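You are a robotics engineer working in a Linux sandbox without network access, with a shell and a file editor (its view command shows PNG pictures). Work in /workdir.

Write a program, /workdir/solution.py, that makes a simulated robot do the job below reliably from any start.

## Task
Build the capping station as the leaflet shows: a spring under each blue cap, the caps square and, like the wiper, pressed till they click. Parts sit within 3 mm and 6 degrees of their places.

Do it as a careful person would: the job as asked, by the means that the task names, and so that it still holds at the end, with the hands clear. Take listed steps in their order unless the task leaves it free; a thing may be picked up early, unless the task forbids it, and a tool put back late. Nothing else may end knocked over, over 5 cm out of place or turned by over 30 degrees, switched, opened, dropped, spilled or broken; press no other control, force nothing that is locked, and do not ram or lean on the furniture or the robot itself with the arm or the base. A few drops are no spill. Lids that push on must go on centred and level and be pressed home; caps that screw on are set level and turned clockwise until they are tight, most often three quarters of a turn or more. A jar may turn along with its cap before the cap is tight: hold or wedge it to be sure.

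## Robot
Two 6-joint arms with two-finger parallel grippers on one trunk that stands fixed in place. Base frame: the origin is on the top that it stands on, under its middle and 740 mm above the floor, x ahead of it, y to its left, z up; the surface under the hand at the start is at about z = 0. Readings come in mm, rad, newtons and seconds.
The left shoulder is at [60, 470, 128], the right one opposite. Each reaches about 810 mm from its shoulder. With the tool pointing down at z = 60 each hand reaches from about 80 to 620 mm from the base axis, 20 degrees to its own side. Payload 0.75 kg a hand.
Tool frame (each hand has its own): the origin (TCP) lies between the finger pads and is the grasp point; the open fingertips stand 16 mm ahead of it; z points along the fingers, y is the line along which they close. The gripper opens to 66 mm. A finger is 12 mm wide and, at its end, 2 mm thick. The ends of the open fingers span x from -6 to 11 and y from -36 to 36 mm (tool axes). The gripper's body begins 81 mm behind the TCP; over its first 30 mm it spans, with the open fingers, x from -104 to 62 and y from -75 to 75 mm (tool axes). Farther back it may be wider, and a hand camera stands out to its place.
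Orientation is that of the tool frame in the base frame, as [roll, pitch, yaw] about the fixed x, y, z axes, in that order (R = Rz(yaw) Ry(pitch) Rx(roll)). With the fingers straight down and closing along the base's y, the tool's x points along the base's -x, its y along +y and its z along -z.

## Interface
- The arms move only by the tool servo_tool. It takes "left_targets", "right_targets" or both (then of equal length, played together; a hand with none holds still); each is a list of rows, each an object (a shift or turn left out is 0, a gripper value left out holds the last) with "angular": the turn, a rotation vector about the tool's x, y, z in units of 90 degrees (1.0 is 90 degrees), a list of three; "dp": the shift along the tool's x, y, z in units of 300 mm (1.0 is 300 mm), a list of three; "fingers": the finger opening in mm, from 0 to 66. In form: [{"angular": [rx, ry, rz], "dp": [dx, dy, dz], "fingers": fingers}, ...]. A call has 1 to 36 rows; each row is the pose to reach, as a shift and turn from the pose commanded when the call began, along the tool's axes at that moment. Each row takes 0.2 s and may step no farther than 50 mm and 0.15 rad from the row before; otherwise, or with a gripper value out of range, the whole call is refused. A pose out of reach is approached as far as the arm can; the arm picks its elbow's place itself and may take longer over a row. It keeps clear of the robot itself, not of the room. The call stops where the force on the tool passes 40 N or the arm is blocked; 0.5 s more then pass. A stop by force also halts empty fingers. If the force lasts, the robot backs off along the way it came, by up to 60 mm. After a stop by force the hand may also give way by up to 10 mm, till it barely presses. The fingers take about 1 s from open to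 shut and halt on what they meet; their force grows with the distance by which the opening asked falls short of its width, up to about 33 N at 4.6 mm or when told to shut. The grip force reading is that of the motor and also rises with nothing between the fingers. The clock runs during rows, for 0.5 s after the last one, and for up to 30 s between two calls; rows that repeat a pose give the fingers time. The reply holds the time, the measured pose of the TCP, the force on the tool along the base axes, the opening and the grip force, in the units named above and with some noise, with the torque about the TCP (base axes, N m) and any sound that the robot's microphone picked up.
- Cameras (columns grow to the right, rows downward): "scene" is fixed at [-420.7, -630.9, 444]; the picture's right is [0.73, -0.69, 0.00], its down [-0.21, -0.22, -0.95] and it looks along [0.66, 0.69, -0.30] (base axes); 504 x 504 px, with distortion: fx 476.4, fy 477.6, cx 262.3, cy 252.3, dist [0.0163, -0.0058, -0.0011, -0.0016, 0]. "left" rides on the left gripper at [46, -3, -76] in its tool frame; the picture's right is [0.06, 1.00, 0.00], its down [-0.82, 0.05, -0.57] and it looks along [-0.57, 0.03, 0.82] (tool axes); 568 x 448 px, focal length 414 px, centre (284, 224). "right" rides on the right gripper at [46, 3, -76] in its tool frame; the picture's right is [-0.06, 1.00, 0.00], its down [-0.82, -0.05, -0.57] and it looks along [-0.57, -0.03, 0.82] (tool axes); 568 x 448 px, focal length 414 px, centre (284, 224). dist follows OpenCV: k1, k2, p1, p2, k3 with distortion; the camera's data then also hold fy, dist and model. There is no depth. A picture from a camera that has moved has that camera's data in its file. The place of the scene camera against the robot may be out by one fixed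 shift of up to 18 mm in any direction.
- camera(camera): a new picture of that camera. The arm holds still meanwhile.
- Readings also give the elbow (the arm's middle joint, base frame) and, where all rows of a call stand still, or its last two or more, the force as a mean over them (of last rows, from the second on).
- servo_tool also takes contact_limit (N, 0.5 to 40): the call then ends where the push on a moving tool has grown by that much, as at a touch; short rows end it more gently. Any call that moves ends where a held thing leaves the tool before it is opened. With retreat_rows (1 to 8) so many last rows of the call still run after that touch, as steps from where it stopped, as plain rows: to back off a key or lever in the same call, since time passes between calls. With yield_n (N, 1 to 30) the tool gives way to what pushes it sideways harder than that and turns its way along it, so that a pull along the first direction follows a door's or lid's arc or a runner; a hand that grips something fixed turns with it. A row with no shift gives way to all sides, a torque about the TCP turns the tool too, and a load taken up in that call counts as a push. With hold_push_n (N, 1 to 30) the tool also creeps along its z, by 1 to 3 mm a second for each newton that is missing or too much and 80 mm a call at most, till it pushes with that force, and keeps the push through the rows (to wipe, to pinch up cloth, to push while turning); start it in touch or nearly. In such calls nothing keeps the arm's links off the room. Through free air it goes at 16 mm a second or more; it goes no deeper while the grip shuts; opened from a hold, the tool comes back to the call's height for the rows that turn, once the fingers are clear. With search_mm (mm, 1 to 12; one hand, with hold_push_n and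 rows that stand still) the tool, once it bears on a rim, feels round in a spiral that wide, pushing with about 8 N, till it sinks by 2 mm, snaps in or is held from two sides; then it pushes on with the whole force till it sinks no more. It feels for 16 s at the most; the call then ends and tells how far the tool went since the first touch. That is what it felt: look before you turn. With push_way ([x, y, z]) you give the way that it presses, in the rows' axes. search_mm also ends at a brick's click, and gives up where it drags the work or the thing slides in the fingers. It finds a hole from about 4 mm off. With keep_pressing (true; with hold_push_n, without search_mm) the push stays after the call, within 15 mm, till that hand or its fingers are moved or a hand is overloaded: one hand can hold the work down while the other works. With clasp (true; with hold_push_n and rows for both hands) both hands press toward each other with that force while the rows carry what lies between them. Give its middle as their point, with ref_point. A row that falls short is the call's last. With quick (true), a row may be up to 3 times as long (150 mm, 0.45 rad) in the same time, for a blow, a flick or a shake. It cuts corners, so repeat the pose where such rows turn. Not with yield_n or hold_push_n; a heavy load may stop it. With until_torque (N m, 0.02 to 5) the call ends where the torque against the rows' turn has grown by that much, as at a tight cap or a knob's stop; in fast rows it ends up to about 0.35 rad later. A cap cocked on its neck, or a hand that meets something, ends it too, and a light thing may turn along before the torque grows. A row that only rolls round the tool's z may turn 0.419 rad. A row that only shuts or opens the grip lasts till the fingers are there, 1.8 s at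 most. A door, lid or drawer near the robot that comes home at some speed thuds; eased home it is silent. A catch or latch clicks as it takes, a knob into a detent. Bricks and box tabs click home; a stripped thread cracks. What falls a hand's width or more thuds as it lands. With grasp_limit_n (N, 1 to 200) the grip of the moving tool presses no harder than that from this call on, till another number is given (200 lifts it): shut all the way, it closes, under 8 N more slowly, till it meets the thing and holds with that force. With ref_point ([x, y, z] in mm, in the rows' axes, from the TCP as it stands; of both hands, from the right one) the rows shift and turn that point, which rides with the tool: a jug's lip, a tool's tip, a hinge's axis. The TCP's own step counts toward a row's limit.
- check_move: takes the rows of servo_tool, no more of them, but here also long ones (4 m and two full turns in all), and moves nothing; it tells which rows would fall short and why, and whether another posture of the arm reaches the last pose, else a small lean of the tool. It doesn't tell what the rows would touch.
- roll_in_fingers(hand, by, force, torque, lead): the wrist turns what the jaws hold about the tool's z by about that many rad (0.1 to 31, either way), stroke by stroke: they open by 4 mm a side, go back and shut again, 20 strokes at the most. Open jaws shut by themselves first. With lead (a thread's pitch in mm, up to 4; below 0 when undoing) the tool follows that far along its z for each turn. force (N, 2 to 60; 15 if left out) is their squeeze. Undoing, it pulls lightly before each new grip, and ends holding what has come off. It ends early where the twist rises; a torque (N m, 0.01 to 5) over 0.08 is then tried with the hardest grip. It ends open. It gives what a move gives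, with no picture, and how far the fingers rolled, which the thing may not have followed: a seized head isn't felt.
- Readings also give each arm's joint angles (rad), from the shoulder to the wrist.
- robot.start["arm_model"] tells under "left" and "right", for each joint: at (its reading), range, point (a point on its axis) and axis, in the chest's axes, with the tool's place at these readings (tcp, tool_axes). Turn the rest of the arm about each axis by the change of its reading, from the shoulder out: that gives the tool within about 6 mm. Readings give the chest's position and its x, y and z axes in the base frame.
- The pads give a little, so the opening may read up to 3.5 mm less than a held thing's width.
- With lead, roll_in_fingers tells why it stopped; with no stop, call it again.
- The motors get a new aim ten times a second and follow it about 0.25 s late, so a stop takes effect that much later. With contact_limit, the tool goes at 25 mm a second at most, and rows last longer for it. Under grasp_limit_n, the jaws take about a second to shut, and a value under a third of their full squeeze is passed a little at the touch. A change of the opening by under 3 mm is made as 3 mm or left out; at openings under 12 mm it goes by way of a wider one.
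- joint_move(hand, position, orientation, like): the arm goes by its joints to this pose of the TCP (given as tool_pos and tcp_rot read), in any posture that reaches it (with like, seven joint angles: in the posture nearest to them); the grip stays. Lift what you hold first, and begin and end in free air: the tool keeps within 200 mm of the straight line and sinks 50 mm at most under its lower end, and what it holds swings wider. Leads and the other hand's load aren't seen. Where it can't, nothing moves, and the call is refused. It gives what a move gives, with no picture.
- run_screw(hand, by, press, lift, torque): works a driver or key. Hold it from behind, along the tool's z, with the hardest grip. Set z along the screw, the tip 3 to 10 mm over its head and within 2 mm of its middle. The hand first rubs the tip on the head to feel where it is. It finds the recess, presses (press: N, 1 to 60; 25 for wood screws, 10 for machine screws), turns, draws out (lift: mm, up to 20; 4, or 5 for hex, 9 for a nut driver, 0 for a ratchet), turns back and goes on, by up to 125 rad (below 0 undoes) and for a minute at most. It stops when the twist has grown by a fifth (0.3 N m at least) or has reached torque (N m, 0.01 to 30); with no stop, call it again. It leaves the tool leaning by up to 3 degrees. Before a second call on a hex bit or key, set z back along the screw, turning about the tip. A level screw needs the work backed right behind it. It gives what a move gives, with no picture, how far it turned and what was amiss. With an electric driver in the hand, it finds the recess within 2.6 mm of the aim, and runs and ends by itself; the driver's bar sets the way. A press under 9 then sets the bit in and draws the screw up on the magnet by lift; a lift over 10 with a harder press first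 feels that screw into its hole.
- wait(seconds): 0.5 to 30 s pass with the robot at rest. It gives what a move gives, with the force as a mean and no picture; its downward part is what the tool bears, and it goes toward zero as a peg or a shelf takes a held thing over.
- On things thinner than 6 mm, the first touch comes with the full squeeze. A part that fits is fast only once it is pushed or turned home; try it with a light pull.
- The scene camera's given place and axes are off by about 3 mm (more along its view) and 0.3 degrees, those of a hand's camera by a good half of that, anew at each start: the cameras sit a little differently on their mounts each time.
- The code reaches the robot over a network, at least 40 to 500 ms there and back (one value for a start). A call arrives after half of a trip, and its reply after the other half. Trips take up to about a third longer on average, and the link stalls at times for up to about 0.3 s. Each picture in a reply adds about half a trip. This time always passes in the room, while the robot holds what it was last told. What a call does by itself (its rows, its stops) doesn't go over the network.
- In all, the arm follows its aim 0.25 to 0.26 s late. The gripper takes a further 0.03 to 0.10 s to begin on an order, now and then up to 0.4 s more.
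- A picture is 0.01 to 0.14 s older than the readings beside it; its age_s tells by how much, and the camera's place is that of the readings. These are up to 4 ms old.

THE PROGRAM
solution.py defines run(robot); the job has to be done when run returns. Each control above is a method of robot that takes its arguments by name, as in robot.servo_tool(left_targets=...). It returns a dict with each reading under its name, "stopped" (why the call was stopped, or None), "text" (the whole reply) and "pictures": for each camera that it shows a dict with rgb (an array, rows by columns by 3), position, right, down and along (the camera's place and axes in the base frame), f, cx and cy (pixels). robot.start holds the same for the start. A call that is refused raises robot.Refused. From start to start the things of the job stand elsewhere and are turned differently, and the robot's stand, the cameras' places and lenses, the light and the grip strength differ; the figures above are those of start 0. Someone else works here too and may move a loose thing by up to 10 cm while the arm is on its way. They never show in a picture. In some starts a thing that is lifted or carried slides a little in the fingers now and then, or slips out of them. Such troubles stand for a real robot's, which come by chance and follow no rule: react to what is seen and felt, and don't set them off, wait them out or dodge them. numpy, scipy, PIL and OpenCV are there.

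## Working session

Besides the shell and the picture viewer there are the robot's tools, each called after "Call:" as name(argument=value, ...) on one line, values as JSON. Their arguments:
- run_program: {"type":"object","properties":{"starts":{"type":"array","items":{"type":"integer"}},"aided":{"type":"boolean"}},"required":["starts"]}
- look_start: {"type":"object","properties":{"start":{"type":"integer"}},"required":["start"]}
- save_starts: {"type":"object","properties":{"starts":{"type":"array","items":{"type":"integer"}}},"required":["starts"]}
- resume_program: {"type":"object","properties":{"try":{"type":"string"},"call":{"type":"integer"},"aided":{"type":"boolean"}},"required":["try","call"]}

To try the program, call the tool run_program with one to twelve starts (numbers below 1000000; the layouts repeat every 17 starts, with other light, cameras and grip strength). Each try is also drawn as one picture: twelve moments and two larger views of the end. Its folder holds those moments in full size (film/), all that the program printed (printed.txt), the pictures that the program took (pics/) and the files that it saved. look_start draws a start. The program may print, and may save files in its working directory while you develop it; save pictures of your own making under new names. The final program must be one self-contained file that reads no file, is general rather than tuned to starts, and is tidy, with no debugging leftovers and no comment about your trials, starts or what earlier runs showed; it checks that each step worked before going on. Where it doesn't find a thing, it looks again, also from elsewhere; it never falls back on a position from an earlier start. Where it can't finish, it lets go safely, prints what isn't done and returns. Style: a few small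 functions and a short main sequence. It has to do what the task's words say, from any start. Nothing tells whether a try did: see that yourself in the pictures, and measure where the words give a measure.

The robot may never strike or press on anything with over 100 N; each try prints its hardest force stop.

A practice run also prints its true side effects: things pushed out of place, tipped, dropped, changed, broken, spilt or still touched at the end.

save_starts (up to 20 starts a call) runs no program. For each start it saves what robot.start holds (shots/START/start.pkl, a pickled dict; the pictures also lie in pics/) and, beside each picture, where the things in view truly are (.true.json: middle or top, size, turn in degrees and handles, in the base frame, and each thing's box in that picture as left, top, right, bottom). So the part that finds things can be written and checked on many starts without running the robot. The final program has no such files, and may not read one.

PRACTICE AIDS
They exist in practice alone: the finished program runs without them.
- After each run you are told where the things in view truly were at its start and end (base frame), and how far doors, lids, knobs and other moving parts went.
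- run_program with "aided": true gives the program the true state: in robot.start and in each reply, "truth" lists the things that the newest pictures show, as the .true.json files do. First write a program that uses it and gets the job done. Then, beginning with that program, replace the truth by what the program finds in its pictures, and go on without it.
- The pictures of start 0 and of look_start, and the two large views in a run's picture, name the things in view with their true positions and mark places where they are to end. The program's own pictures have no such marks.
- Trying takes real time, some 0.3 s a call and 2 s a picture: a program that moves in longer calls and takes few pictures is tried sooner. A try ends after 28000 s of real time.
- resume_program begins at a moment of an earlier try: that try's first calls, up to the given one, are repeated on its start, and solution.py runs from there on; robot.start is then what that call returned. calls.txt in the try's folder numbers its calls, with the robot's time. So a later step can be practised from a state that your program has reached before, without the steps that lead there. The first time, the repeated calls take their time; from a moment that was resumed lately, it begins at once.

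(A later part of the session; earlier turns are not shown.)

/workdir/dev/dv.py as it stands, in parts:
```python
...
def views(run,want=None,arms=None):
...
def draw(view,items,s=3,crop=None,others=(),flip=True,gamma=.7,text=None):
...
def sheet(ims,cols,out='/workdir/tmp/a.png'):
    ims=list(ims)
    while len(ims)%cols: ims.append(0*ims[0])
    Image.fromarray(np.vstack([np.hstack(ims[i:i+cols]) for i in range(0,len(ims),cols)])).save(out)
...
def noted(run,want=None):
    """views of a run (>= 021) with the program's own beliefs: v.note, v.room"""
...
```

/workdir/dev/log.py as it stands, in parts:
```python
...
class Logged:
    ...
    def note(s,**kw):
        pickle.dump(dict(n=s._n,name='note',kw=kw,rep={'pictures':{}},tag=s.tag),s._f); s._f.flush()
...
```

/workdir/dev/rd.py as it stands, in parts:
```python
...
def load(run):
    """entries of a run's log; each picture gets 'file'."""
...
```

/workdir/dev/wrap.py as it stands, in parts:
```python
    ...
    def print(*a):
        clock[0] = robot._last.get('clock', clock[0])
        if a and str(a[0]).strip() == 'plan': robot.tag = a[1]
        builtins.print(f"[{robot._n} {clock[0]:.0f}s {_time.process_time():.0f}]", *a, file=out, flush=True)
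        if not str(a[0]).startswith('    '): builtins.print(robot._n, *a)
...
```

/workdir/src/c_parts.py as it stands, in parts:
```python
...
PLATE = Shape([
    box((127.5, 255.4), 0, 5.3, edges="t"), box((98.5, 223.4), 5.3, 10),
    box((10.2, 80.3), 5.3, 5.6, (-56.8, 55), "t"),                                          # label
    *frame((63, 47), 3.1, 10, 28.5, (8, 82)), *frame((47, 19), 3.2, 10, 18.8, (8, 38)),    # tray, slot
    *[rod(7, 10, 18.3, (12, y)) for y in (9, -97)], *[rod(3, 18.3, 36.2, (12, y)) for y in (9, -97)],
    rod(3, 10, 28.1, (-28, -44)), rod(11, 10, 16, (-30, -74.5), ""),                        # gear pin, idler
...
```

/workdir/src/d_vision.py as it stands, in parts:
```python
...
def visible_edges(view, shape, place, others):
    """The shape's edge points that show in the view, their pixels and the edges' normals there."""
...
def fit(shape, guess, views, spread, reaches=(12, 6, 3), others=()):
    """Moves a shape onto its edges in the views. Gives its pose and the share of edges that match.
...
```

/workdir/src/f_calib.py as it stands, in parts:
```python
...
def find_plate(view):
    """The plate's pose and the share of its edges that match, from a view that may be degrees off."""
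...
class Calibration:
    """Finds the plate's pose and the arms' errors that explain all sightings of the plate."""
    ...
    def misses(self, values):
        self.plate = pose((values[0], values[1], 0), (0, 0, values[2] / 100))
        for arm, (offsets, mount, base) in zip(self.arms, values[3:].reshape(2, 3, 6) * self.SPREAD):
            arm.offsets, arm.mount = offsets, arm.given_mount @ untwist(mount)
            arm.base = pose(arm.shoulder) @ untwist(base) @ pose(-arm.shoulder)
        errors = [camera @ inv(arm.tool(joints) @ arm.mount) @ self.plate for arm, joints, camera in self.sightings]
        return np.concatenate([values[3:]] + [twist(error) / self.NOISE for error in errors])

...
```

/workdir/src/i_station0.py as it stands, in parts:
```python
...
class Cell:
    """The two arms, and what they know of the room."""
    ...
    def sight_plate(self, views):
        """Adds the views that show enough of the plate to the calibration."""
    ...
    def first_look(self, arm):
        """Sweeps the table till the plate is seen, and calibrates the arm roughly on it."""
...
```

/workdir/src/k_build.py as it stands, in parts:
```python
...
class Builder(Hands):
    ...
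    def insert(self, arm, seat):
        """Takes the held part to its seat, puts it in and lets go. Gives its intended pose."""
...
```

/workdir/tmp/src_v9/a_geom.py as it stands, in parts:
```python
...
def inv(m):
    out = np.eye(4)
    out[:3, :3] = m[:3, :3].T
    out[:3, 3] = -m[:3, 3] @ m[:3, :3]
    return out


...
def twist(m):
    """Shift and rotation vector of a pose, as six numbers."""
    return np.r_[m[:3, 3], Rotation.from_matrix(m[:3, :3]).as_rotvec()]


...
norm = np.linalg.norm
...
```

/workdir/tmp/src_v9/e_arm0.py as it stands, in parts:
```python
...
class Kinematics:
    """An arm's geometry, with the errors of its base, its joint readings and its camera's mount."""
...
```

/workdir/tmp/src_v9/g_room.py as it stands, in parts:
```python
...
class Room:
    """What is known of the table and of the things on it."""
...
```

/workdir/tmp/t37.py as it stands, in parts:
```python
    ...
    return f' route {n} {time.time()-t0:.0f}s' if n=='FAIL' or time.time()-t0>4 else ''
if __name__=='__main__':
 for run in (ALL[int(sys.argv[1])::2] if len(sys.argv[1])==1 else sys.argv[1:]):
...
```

```bash
cd /workdir; head -50 runs/028_start313/debug.txt | cut -c1-170; cat tmp/t41.py
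```

```text
[71 0s 14]     inspected peg strip 0.79 [ 382.69 -246.26    7.75] [-0. -0.  1.] 2
[71 0s 14]     found True at [ 382.36 -241.21   10.  ]
[75 0s 17]     inspected gear 0.96 [388.94 -91.25  11.  ] [0. 0. 1.] 2
[75 0s 17]     found True at [397.05 -92.64  10.  ]
[80 0s 26]     inspected sled 0.48 [484.1  289.76  20.  ] [-1.  0. -0.] 2
[84 0s 39]     inspected sled 0.42 [475.22 321.56  16.95] [-0.  0. -1.] 3
[86 0s 55]     inspected sled 0.44 [483.35 325.19  16.95] [-0.  0. -1.] 4
[86 0s 75]     at last sled 0.44 [483.35 325.19  16.95] [-0.  0. -1.] 4
[86 0s 75]     found False at [539.87 310.71  10.  ]
[90 0s 83]     inspected sled 0.63 [497.42 332.19  16.95] [-0.  0. -1.] 2
[93 0s 96]     inspected sled 0.52 [508.08 309.67  16.95] [ 0.  0. -1.] 3
[95 0s 114]     inspected pad 0.37 [527.13 331.39  27.95] [-1.  0.  0.] 4
[95 0s 133]     at last pad 0.35 [507.43 318.1   75.84] [-0.28  0.96 -0.03] 4
[95 0s 133]     found False at [512.64 302.84  10.  ]
[99 0s 140]     inspected sled 0.52 [132.58 349.77  16.95] [-0.  0. -1.] 2
[101 0s 150]     inspected sled 0.37 [121.58 350.81  16.95] [-0.  0. -1.] 3
[104 0s 163]     inspected sled 0.27 [ 88.47 365.57  20.  ] [-1.  0. -0.] 4
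[104 0s 179]     at last pad 0.24 [135.42 320.37  72.48] [0.04 0.28 0.96] 4
[104 0s 179]     found False at [119.94 314.69  10.  ]
[109 0s 187]     inspected sled 0.57 [496.72 331.2   16.95] [-0.  0. -1.] 2
[112 0s 198]     inspected sled 0.39 [488.46 296.85  16.95] [-0.  0. -1.] 3
[114 0s 216]     inspected sled 0.34 [488.43 296.9   16.95] [-0.  0. -1.] 4
[114 0s 235]     at last pad 0.32 [507.09 321.03  74.97] [ 0.34 -0.94  0.04] 4
[114 0s 235]     found False at [510.77 317.75  10.  ]
[118 0s 241]     inspected pad 0.48 [149.24 328.18  19.95] [-0.  1.  0.] 2
[120 0s 252]     inspected pad 0.28 [133.62 317.83  19.95] [0. 1. 0.] 3
[123 0s 266]     inspected sled 0.29 [131.5  349.25  16.95] [-0. -0. -1.] 4
[123 0s 285]     at last sled 0.29 [131.5  349.25  16.95] [-0. -0. -1.] 4
[123 0s 285]     found False at [143.22 330.45  10.  ]
[128 0s 292]     inspected pad 0.49 [144.09 318.7   19.95] [0. 1. 0.] 2
[130 0s 301]     inspected pad 0.28 [131.18 316.61  16.2 ] [-0. -0.  1.] 3
[133 0s 315]     inspected pad 0.14 [152.44 356.81  16.2 ] [-0. -0.  1.] 4
[133 0s 332]     at last pad 0.21 [137.85 322.61  68.88] [-0.06  0.42  0.91] 4
[133 0s 332]     found False at [129.79 329.63  10.  ]
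[138 0s 356]     inspected sled 0.56 [250.31 114.11  16.95] [ 0. -0. -1.] 2
[141 0s 380]     inspected sled 0.53 [219.36  43.41  25.3 ] [-1. -0. -0.] 3
[143 0s 435]     inspected sled 0.42 [248.56 109.03  26.95] [ 0.  0. -1.] 4
[143 0s 455]     at last sled 0.39 [224.65  94.94  50.3 ] [ 0.84  0.04 -0.55] 4
[143 0s 455]     found False at [238.62 111.06  10.  ]
[150 0s 473]     inspected sled 0.34 [232.1   73.64  25.3 ] [-1. -0. -0.] 2
[152 0s 512]     inspected sled 0.46 [242.65 109.91  26.95] [ 0. -0. -1.] 3
[152 0s 532]     at last sled 0.46 [242.65 109.91  26.95] [ 0. -0. -1.] 3
[152 0s 532]     found False at [201.8 116.1  10. ]
[156 0s 536]     inspected funnel 0.66 [ 93.67 236.21  31.6 ] [-1.  0. -0.] 2
[159 0s 538]     inspected funnel 0.52 [ 75.78 230.92  31.6 ] [-1.  0.  0.] 3
[161 0s 543]     inspected funnel 0.52 [ 98.56 227.93  31.6 ] [-1. -0. -0.] 4
[161 0s 551]     at last funnel 0.52 [ 98.56 227.93  31.6 ] [-1. -0. -0.] 4
[161 0s 551]     found False at [ 97.11 233.08  10.  ]
[165 0s 554]     inspected funnel 0.65 [101.75 232.32  14.55] [-0.  0. -1.] 2
[168 0s 557]     inspected funnel 0.49 [ 75.18 224.12  31.6 ] [-1. -0. -0.] 3
import sys; sys.path.insert(0,'/workdir/dev')
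from dv import *
run=sys.argv[1]; a,b=int(sys.argv[2]),int(sys.argv[3]); name=sys.argv[4] if len(sys.argv)>4 else None
arms,V=views(run,lambda e:a<=e['n']<=b); ims=[]
for v in V:
    print(v.n,v.arm.hand,round(v.opening,1),[(t['centre'],t['yaw'],t['tilt'],t['foot_top_z']) for t in (v.truth or []) if name and name in t['name']])
    im=np.ascontiguousarray(v.rgb[::-1,::-1]); cv2.putText(im,str(v.n),(3,14),0,.5,(255,255,0),1,cv2.LINE_AA); ims.append(im)
sheet(ims,3)
```

View /workdir/runs/028_start313/film.png

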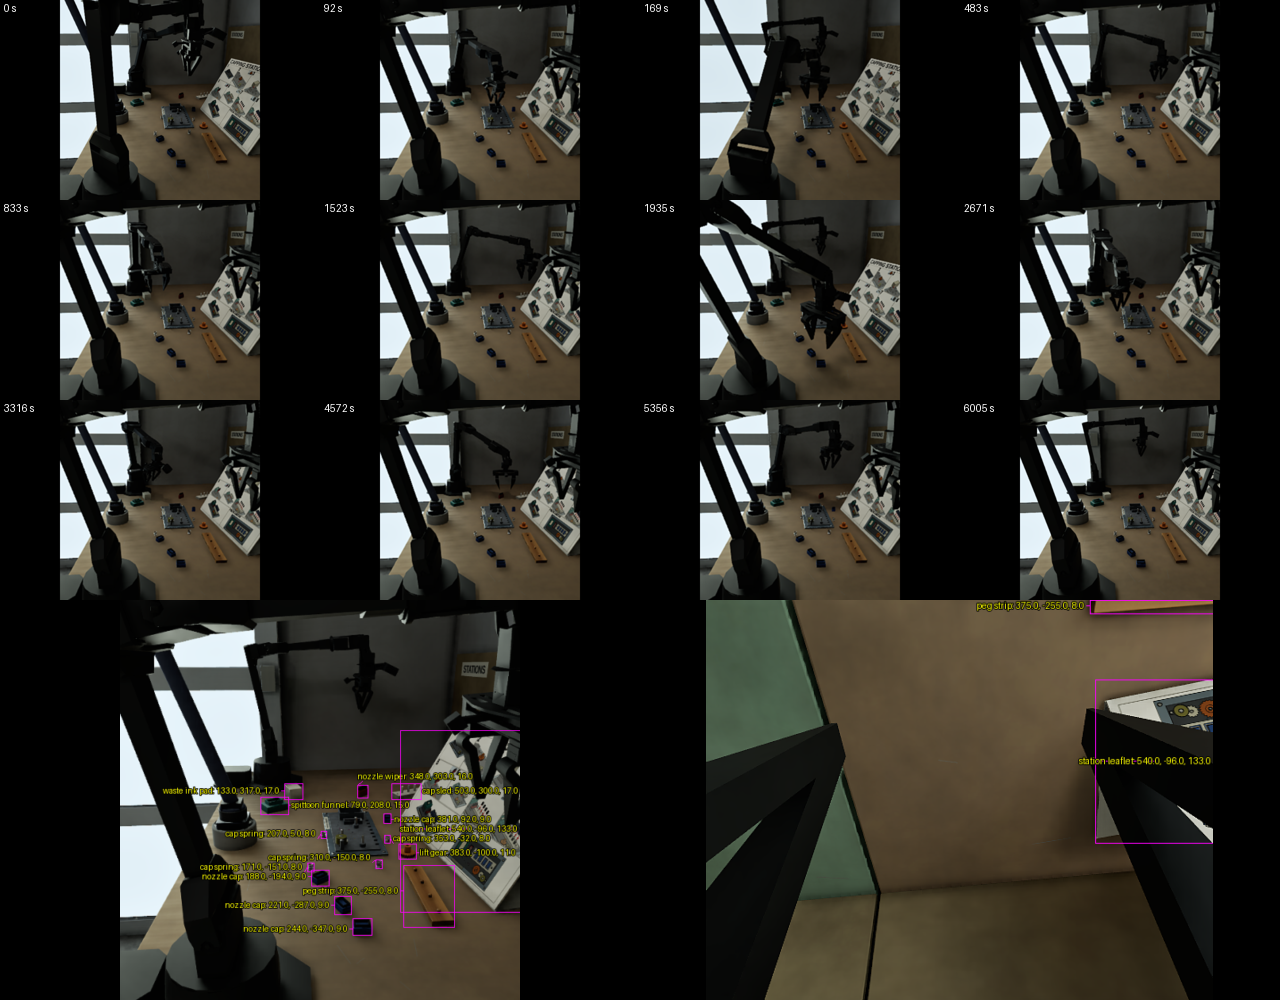

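```bash
cd /workdir; export OMP_NUM_THREADS=1 OPENBLAS_NUM_THREADS=1; cat > tmp/t73.py <<'E'
import sys; sys.path.insert(0,'dev'); from dv import *
run=sys.argv[1]
V=noted(run,lambda e:e['n']<int(sys.argv[2]))
last={}
for v in V:
    a=v.note['arm']; print(v.n,v.note['hand'],v.note['by'],(a['offsets']*1000).round(),twist(inv(a['given_mount'])@a['mount'])*(1,1,1,57,57,57),twist(inv(Kinematics(rd.load(run)[0]['rep'],v.note['hand']).mount)@a['given_mount'])*(1,1,1,57,57,57),v.note['plate'] is not None and v.note['plate'][:2,3])
W=[v for v in V if v.note['hand']=='left']
sheet([cv2.resize(draw(v,[(PLATE,V[-1].note['plate'])],1,text=str(v.n)),None,fx=.7,fy=.7,interpolation=cv2.INTER_AREA) for v in W[:16]],4)
E
python tmp/t73.py 028_start313 78
```

```text
5 left sweep [0. 0. 0. 0. 0. 0.] [0. 0. 0. 0. 0. 0.] [0. 0. 0. 0. 0. 0.] False
7 left sweep [0. 0. 0. 0. 0. 0.] [0. 0. 0. 0. 0. 0.] [0. 0. 0. 0. 0. 0.] False
9 left sweep [0. 0. 0. 0. 0. 0.] [0. 0. 0. 0. 0. 0.] [0. 0. 0. 0. 0. 0.] False
11 left sweep [0. 0. 0. 0. 0. 0.] [0. 0. 0. 0. 0. 0.] [0. 0. 0. 0. 0. 0.] False
13 left sweep [0. 0. 0. 0. 0. 0.] [0. 0. 0. 0. 0. 0.] [0. 0. 0. 0. 0. 0.] False
15 left sweep [0. 0. 0. 0. 0. 0.] [0. 0. 0. 0. 0. 0.] [0. 0. 0. 0. 0. 0.] False
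17 left sweep [0. 0. 0. 0. 0. 0.] [0. 0. 0. 0. 0. 0.] [0. 0. 0. 0. 0. 0.] False
20 right sweep [-0.  0. -0. -0. -0.  0.] [0. 0. 0. 0. 0. 0.] [0. 0. 0. 0. 0. 0.] [280.1   33.24]
22 right sweep [-0.  0. -0. -0. -0.  0.] [0. 0. 0. 0. 0. 0.] [0. 0. 0. 0. 0. 0.] [280.1   33.24]
24 right sweep [-0.  0. -0. -0. -0.  0.] [0. 0. 0. 0. 0. 0.] [0. 0. 0. 0. 0. 0.] [280.1   33.24]
26 right sweep [-0.  0. -0. -0. -0.  0.] [0. 0. 0. 0. 0. 0.] [0. 0. 0. 0. 0. 0.] [280.1   33.24]
28 right sweep [-0.  0. -0. -0. -0.  0.] [0. 0. 0. 0. 0. 0.] [0. 0. 0. 0. 0. 0.] [280.1   33.24]
30 right sweep [-0.  0. -0. -0. -0.  0.] [0. 0. 0. 0. 0. 0.] [0. 0. 0. 0. 0. 0.] [280.1   33.24]
32 right sweep [-0.  0. -0. -0. -0.  0.] [0. 0. 0. 0. 0. 0.] [0. 0. 0. 0. 0. 0.] [280.1   33.24]
35 left looks [  1. -12.  11.  54.  40.  25.] [ 0.48 21.36 -0.19  0.11  0.05  0.01] [ 0.38  1.23 -0.43 -0.06  0.07 -0.19] [280.88  32.12]
37 left looks [  1. -12.  11.  54.  40.  25.] [ 0.48 21.36 -0.19  0.11  0.05  0.01] [ 0.38  1.23 -0.43 -0.06  0.07 -0.19] [280.88  32.12]
39 left looks [  1. -12.  11.  54.  40.  25.] [ 0.48 21.36 -0.19  0.11  0.05  0.01] [ 0.38  1.23 -0.43 -0.06  0.07 -0.19] [280.88  32.12]
41 left looks [  1. -12.  11.  54.  40.  25.] [ 0.48 21.36 -0.19  0.11  0.05  0.01] [ 0.38  1.23 -0.43 -0.06  0.07 -0.19] [280.88  32.12]
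44 left looks [  1. -12.  11.  54.  40.  25.] [ 0.48 21.36 -0.19  0.11  0.05  0.01] [ 0.38  1.23 -0.43 -0.06  0.07 -0.19] [280.88  32.12]
46 left looks [  1. -12.  11.  54.  40.  25.] [ 0.48 21.36 -0.19  0.11  0.05  0.01] [ 0.38  1.23 -0.43 -0.06  0.07 -0.19] [280.88  32.12]
48 left looks [  1. -12.  11.  54.  40.  25.] [ 0.48 21.36 -0.19  0.11  0.05  0.01] [ 0.38  1.23 -0.43 -0.06  0.07 -0.19] [280.88  32.12]
50 left looks [  1. -12.  11.  54.  40.  25.] [ 0.48 21.36 -0.19  0.11  0.05  0.01] [ 0.38  1.23 -0.43 -0.06  0.07 -0.19] [280.88  32.12]
53 right looks [ -2.  -7.   4.  59. -57. -16.] [-0.05  0.34  0.14  0.02  0.03  0.02] [-1.48 -0.01 -0.43  0.07 -0.02 -0.05] [280.88  32.12]
55 right looks [ -1.  -8.   6.  59. -59. -16.] [-0.04  0.43  0.05  0.02  0.05  0.03] [-1.48 -0.01 -0.43  0.07 -0.02 -0.05] [280.77  32.16]
57 right looks [ -1.  -9.   5.  58. -58. -16.] [-0.03  0.42  0.29  0.05  0.08  0.05] [-1.48 -0.01 -0.43  0.07 -0.02 -0.05] [280.76  32.13]
59 right looks [ -2.  -8.   4.  57. -57. -16.] [0.17 0.54 0.39 0.03 0.14 0.07] [-1.48 -0.01 -0.43  0.07 -0.02 -0.05] [280.87  32.28]
62 right looks [ -1.  -8.   4.  57. -59. -16.] [-0.    0.63  0.36  0.14  0.1   0.07] [-1.48 -0.01 -0.43  0.07 -0.02 -0.05] [281.04  32.48]
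64 right looks [ -1.  -6.   2.  58. -58. -16.] [-0.03  0.57  0.33  0.13  0.07  0.05] [-1.48 -0.01 -0.43  0.07 -0.02 -0.05] [281.09  32.6 ]
66 right looks [ -1.  -7.   2.  58. -58. -16.] [-0.05  0.59  0.32  0.13  0.08  0.05] [-1.48 -0.01 -0.43  0.07 -0.02 -0.05] [281.1   32.56]
68 right looks [ -1.  -7.   2.  58. -58. -16.] [-0.03  0.64  0.26  0.13  0.07  0.05] [-1.48 -0.01 -0.43  0.07 -0.02 -0.05] [281.16  32.57]
70 right looks [ -1.  -7.   2.  58. -58. -16.] [-0.03  0.64  0.26  0.13  0.07  0.05] [-1.48 -0.01 -0.43  0.07 -0.02 -0.05] [281.16  32.57]
72 right looks [ -1.  -7.   2.  58. -58. -16.] [-0.03  0.64  0.26  0.13  0.07  0.05] [-1.48 -0.01 -0.43  0.07 -0.02 -0.05] [281.16  32.57]
74 right looks [ -1.  -7.   2.  58. -58. -16.] [-0.03  0.64  0.26  0.13  0.07  0.05] [-1.48 -0.01 -0.43  0.07 -0.02 -0.05] [281.16  32.57]
77 left looks [  1. -12.  11.  54.  40.  25.] [ 0.48 21.34 -0.19  0.11  0.05  0.01] [ 0.38  1.23 -0.43 -0.06  0.07 -0.19] [281.16  32.57]
```

View /workdir/tmp/a.png

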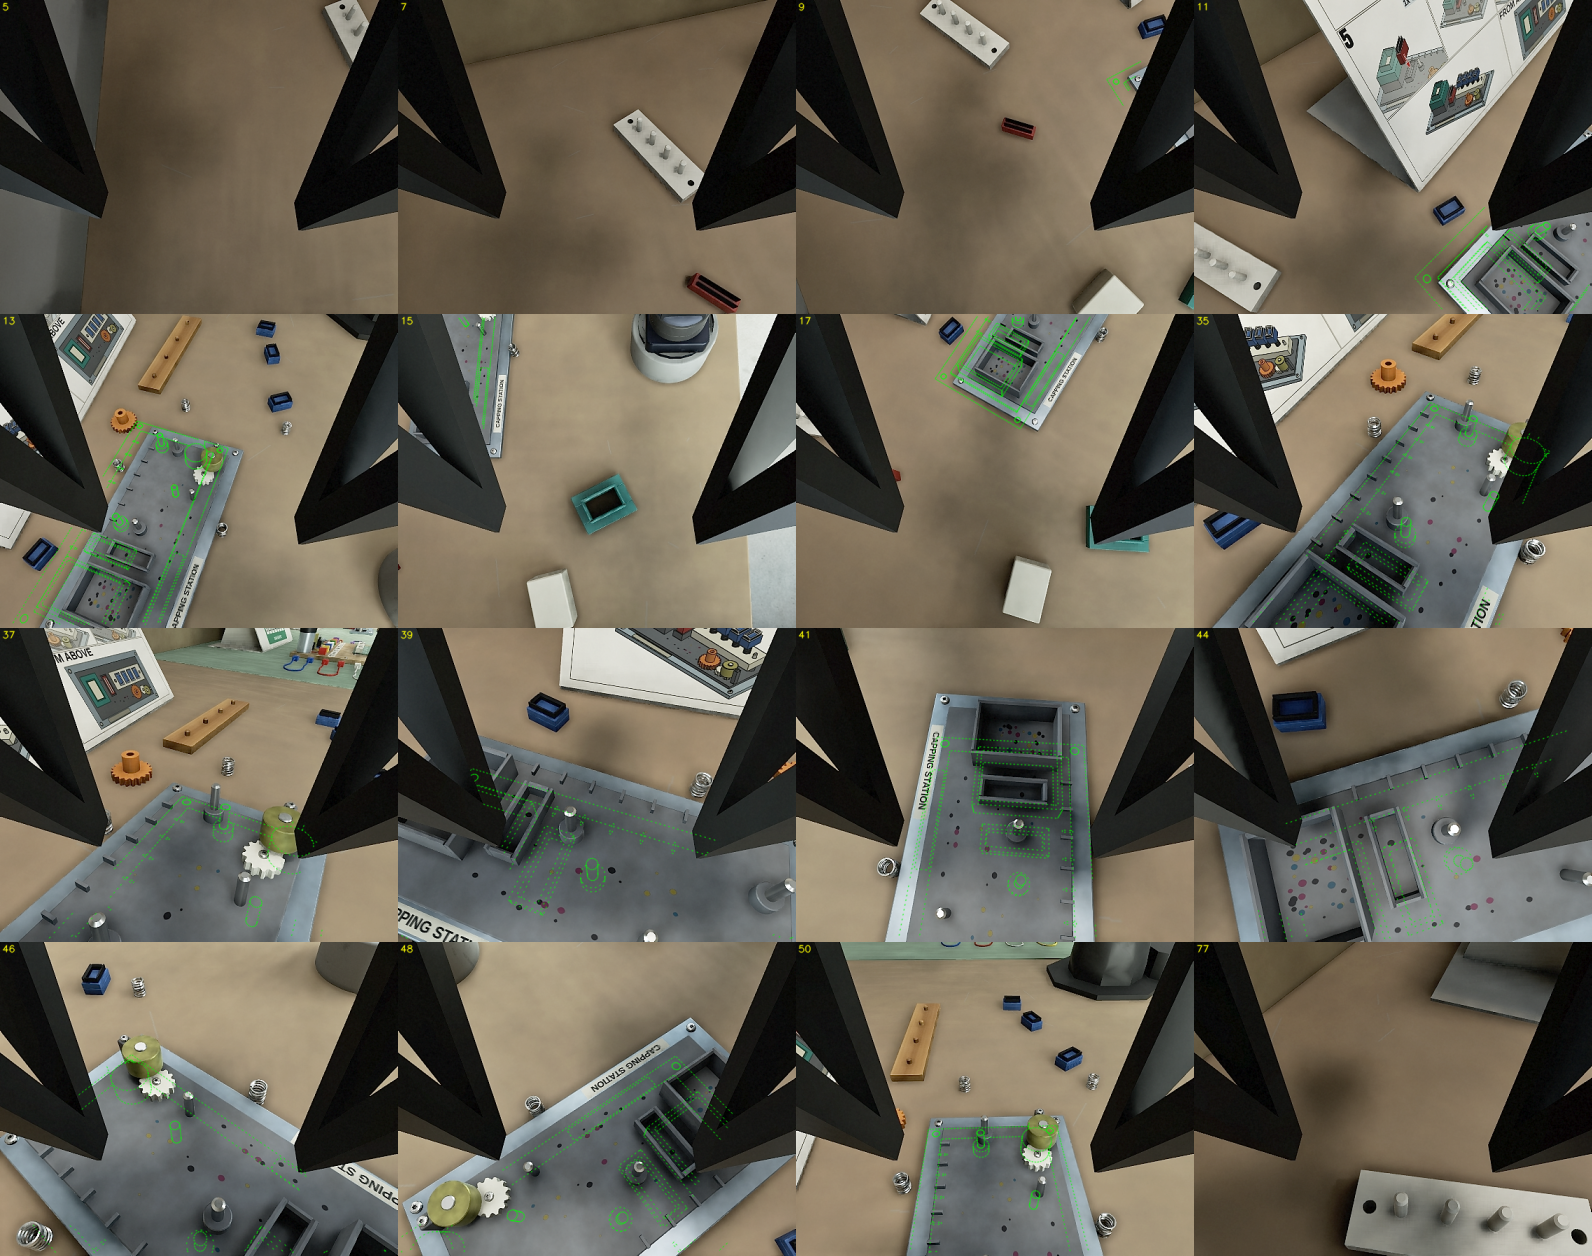

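```bash
cd /workdir; export OMP_NUM_THREADS=1 OPENBLAS_NUM_THREADS=1; cat > tmp/t74.py <<'E'
# replays the calibration of a run
import sys; sys.path.insert(0,'dev'); from dv import *
def replay(run,talk=True):
    by={v.n:v.note['by'] for v in noted(run,lambda e:e['n']<70 and e['tag']=='survey')}
    arms,V=views(run,lambda e:e['n'] in by); c=Cell.__new__(Cell); c.arms=list(arms.values()); c.room=Room(c.arms); c.calibration=K=Calibration(c.arms)
    add,solve=K.add,K.solve
    if talk:
        K.add=lambda v,p:(print('   add',v.n,v.arm.hand,twist(p)*(1,1,1,57,57,57),'match',round(fit(PLATE,p,[v],(1e-3,)*6,(3,))[1],2),len(visible_edges(v,PLATE,p,())[0])),add(v,p))
        K.solve=lambda:(solve(),print('   solved',K.values[:3],'worst prior',abs(K.values[3:]).max().round(1),'worst miss',abs(K.misses(K.values)[36:]).reshape(-1,6).max(1).round(1)))
    for a in c.arms:
        c.sweep=lambda arm,e=0:[v for v in V if by[v.n]=='sweep' and v.arm is arm][:7]; a.opening=66; c.first_look(a)
    return c,[v for v in V if by[v.n]=='looks']
if __name__=='__main__':
    c,V=replay(sys.argv[1]); c.sight_plate(V)
E
python tmp/t74.py 028_start313
```

```text
   add 13 left [262.26  24.31 -16.42  -4.59   2.25   1.9 ] match 0.61 1116
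   add 17 left [263.94  23.25   1.99  -0.56   2.57   1.59] match 0.85 825
   solved [274.96  72.77   6.58] worst prior 3.7 worst miss [ 2.8 26.2]
   add 11 left [261.31  53.2   -6.4   -3.04   1.08   3.56] match 0.64 484
   solved [283.48  24.91   1.52] worst prior 37.2 worst miss [ 7.5 16.9 24.1]
   add 15 left [277.44  29.27   0.42   3.14   1.4    1.58] match 0.83 314
   solved [280.17  33.22   1.17] worst prior 30.5 worst miss [12.8 16.3 23.7 17.1]
   add 28 right [298.52  -1.9   -3.37  -4.42  -2.38  -0.34] match 0.84 1226
   solved [278.76  32.28   0.88] worst prior 30.5 worst miss [12.8 16.3 23.7 17.1  0.1]
   add 26 right [280.2   33.82   0.89  -0.01   0.13   0.77] match 0.86 317
   solved [281.08  32.26   1.41] worst prior 30.6 worst miss [12.5 16.2 23.8 17.   0.7  0.8]
   add 32 right [280.73  32.23   1.04  -0.1    0.08   0.82] match 0.85 518
   solved [280.94  32.11   1.38] worst prior 30.6 worst miss [12.5 16.2 23.8 17.   0.7  0.8  0.9]
   add 53 right [281.47  32.14  -0.24  -0.1   -0.1    0.66] match 0.82 739
   solved [280.83  32.16   1.34] worst prior 30.6 worst miss [12.5 16.2 23.8 17.   0.6  1.   1.   0.5]
   add 55 right [280.66  31.77  -0.36   0.    -0.04   0.68] match 0.74 630
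   solved [280.83  32.13   1.34] worst prior 30.6 worst miss [12.5 16.2 23.8 17.   0.5  1.1  0.9  0.7  0.5]
   add 57 right [280.94  32.86   0.08   0.09   0.03   0.77] match 0.8 676
   solved [280.92  32.27   1.36] worst prior 30.6 worst miss [12.6 16.3 23.8 17.   0.5  1.   0.9  0.7  0.5  0.3]
   add 59 right [281.32  31.25  -1.1   -0.36   0.2    0.94] match 0.81 638
   solved [281.09  32.46   1.39] worst prior 30.6 worst miss [12.6 16.3 23.8 17.   0.8  0.9  1.   0.5  0.6  1.3  2.3]
   add 62 right [281.83  32.99   0.16   0.22  -0.16   0.9 ] match 0.78 491
   solved [281.14  32.59   1.4 ] worst prior 30.6 worst miss [12.6 16.3 23.8 17.   0.9  0.8  1.2  0.6  0.6  1.4  2.5  1.2]
   add 64 right [281.07  32.67  -0.55   0.02   0.07   0.8 ] match 0.81 647
   solved [281.15  32.55   1.4 ] worst prior 30.6 worst miss [12.6 16.3 23.8 17.   0.9  0.8  1.2  0.6  0.6  1.4  2.3  1.3  1.2]
   add 66 right [281.27  32.74  -0.37   0.06  -0.02   0.92] match 0.83 762
   solved [281.2   32.55   1.41] worst prior 30.6 worst miss [12.6 16.3 23.8 17.   0.9  0.8  1.3  0.7  0.6  1.4  2.2  1.2  1.1  0.8]
```

```bash
cd /workdir; export OMP_NUM_THREADS=1 OPENBLAS_NUM_THREADS=1; cat > tmp/t75.py <<'E'
# true and false plate sightings in the sweeps
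import sys,os; sys.path.insert(0,'dev'); from dv import *
runs=[d[5:] for d in sorted(glob.glob('runs/02[14-9]_*')+glob.glob('runs/03*')) if os.path.exists(d+'/log.pkl')]; out=[]
for run in runs[int(sys.argv[1])::2]:
    N=noted(run,lambda e:e['n']<85 and e['tag']=='survey'); last={v.note['hand']:v.note for v in N}; plate=N[-1].note['plate']
    for v in N:
        if v.n>69: continue
        a=v.arm; a.__dict__.update(last[a.hand]['arm']); n=len(visible_edges(v,PLATE,plate,())[0]); good=inv(v.camera)@plate
        p,m=fit(PLATE,plate,[v],(9,9,9,.05,.05,.05),(6,3)); e=twist(inv(plate)@p); f=(None,0,0)
        if v.note['by']=='sweep':
            a.base,a.offsets,a.mount=np.eye(4),np.zeros(6),a.given_mount; q,mq=find_plate(v)
            if q is not None: f=(twist(inv(good)@inv(v.camera)@q),mq,len(visible_edges(v,PLATE,q,())[0]))
        out.append((run,v.n,a.hand,v.note['by'],n,m,e,f))
pickle.dump(out,open(f'tmp/sight{sys.argv[1]}.pkl','wb'))
E
(python tmp/t75.py 0 > tmp/o0.txt 2>&1 &) ; time python tmp/t75.py 1; sleep 30; cat tmp/o0.txt; cat > tmp/t76.py <<'E'
import sys; sys.path.insert(0,'dev'); from dv import *
D=[r for k in (0,1) for r in pickle.load(open(f'tmp/sight{k}.pkl','rb')) if r[0]!='028_start313']; q=(0,1,5,25,50,75,100)
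for by in ('sweep','looks'):
    R=[r for r in D if r[3]==by and r[4]>250]; print(by,len(R),'true match',np.percentile([r[5] for r in R],q),'err',np.percentile([norm(r[6][:3]) for r in R],(50,90,99,100)))
F=[r for r in D if r[7][0] is not None]; bad=[r for r in F if norm(r[7][0][:3])>4]; good=[r for r in F if norm(r[7][0][:3])<=4]
print('good',len(good),np.percentile([r[7][1] for r in good],q)); print('bad',len(bad))
for r in sorted(bad,key=lambda r:-r[7][1])[:15]: print(r[:3],r[4],round(r[5],2),r[7][0]*(1,1,1,57,57,57),round(r[7][1],2),r[7][2])
best={}
for r in good: best.setdefault((r[0],r[2]),[]).append(round(float(r[7][1]),2))
print(len(best),len({r[0] for r in D})*2); print(sorted(((max(v),len(v),k) for k,v in best.items()))[:10])
E
python tmp/t76.py
```

```text
sweep 398 true match [0.19 0.62 0.73 0.81 0.84 0.87 0.96] err [0.59 1.8  3.88 5.12]
looks 930 true match [0.63 0.72 0.74 0.8  0.83 0.86 0.92] err [0.4  0.82 1.47 3.57]
good 188 [0.53 0.67 0.74 0.8  0.83 0.85 0.91]
bad 47
('021_start113', 15, 'left') 430 0.84 [-3.33  3.73  8.85  1.71 -0.65  1.67] 0.86 403
('026_start11', 15, 'left') 419 0.81 [-2.84  2.48  4.42  1.58 -0.52  1.43] 0.85 424
('021_start109', 28, 'right') 1254 0.25 [ 13.5  -35.72  -3.1   -4.45  -2.31  -0.79] 0.82 1234
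('026_start9', 32, 'right') 865 0.87 [ 0.16 -0.15  4.43  2.46  0.66  0.29] 0.74 830
('028_start309', 15, 'left') 457 0.69 [ 2.42  2.64 -9.    4.89  1.46  1.57] 0.6 465
('026_start7', 13, 'left') 1069 0.8 [  0.66  -2.31 -11.    -3.57  -0.69   0.7 ] 0.58 1106
('024_start125', 26, 'right') 276 0.78 [324.55 -53.33 -10.19 -16.27   4.49 175.77] 0.54 843
('028_start303', 26, 'right') 360 0.85 [ 321.45 -109.43  -20.3     6.87    4.19    7.25] 0.49 867
('026_start4', 36, 'right') 0 0.0 [310.07 -96.57 -20.34   2.45   5.45   0.6 ] 0.49 1138
('027_start5', 9, 'left') 94 0.98 [ 328.38  161.02   12.56    4.43    2.25 -178.85] 0.48 485
('027_start4', 36, 'right') 0 0.0 [312.82 -61.47 -23.81  -0.55   5.11  -2.1 ] 0.47 1055
('025_start217', 26, 'right') 315 0.89 [ 299.17 -144.97  -26.58    5.45   -6.33  177.56] 0.46 696
('026_start217', 26, 'right') 304 0.87 [ 299.98 -145.54  -28.04    5.43   -7.71  177.97] 0.46 697
('028_start305', 26, 'right') 108 0.94 [ 281.85 -102.72    0.23    0.73    0.32   -1.1 ] 0.45 1247
('028_start316', 26, 'right') 44 0.81 [ 307.13   -2.49  -28.95   -6.03   -0.04 -175.5 ] 0.44 1184
125 126
[(0.73, 1, ('025_start210', 'left')), (0.73, 1, ('025_start214', 'right')), (0.74, 1, ('024_start120', 'left')), (0.74, 2, ('024_start126', 'left')), (0.75, 2, ('021_start104', 'left')), (0.75, 3, ('028_start300', 'left')), (0.76, 1, ('027_start10', 'right')), (0.76, 2, ('025_start212', 'left')), (0.77, 1, ('024_start123', 'right')), (0.77, 1, ('025_start218', 'right'))]
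real	2m10.768s
user	1m57.478s
sys	0m1.539s
```

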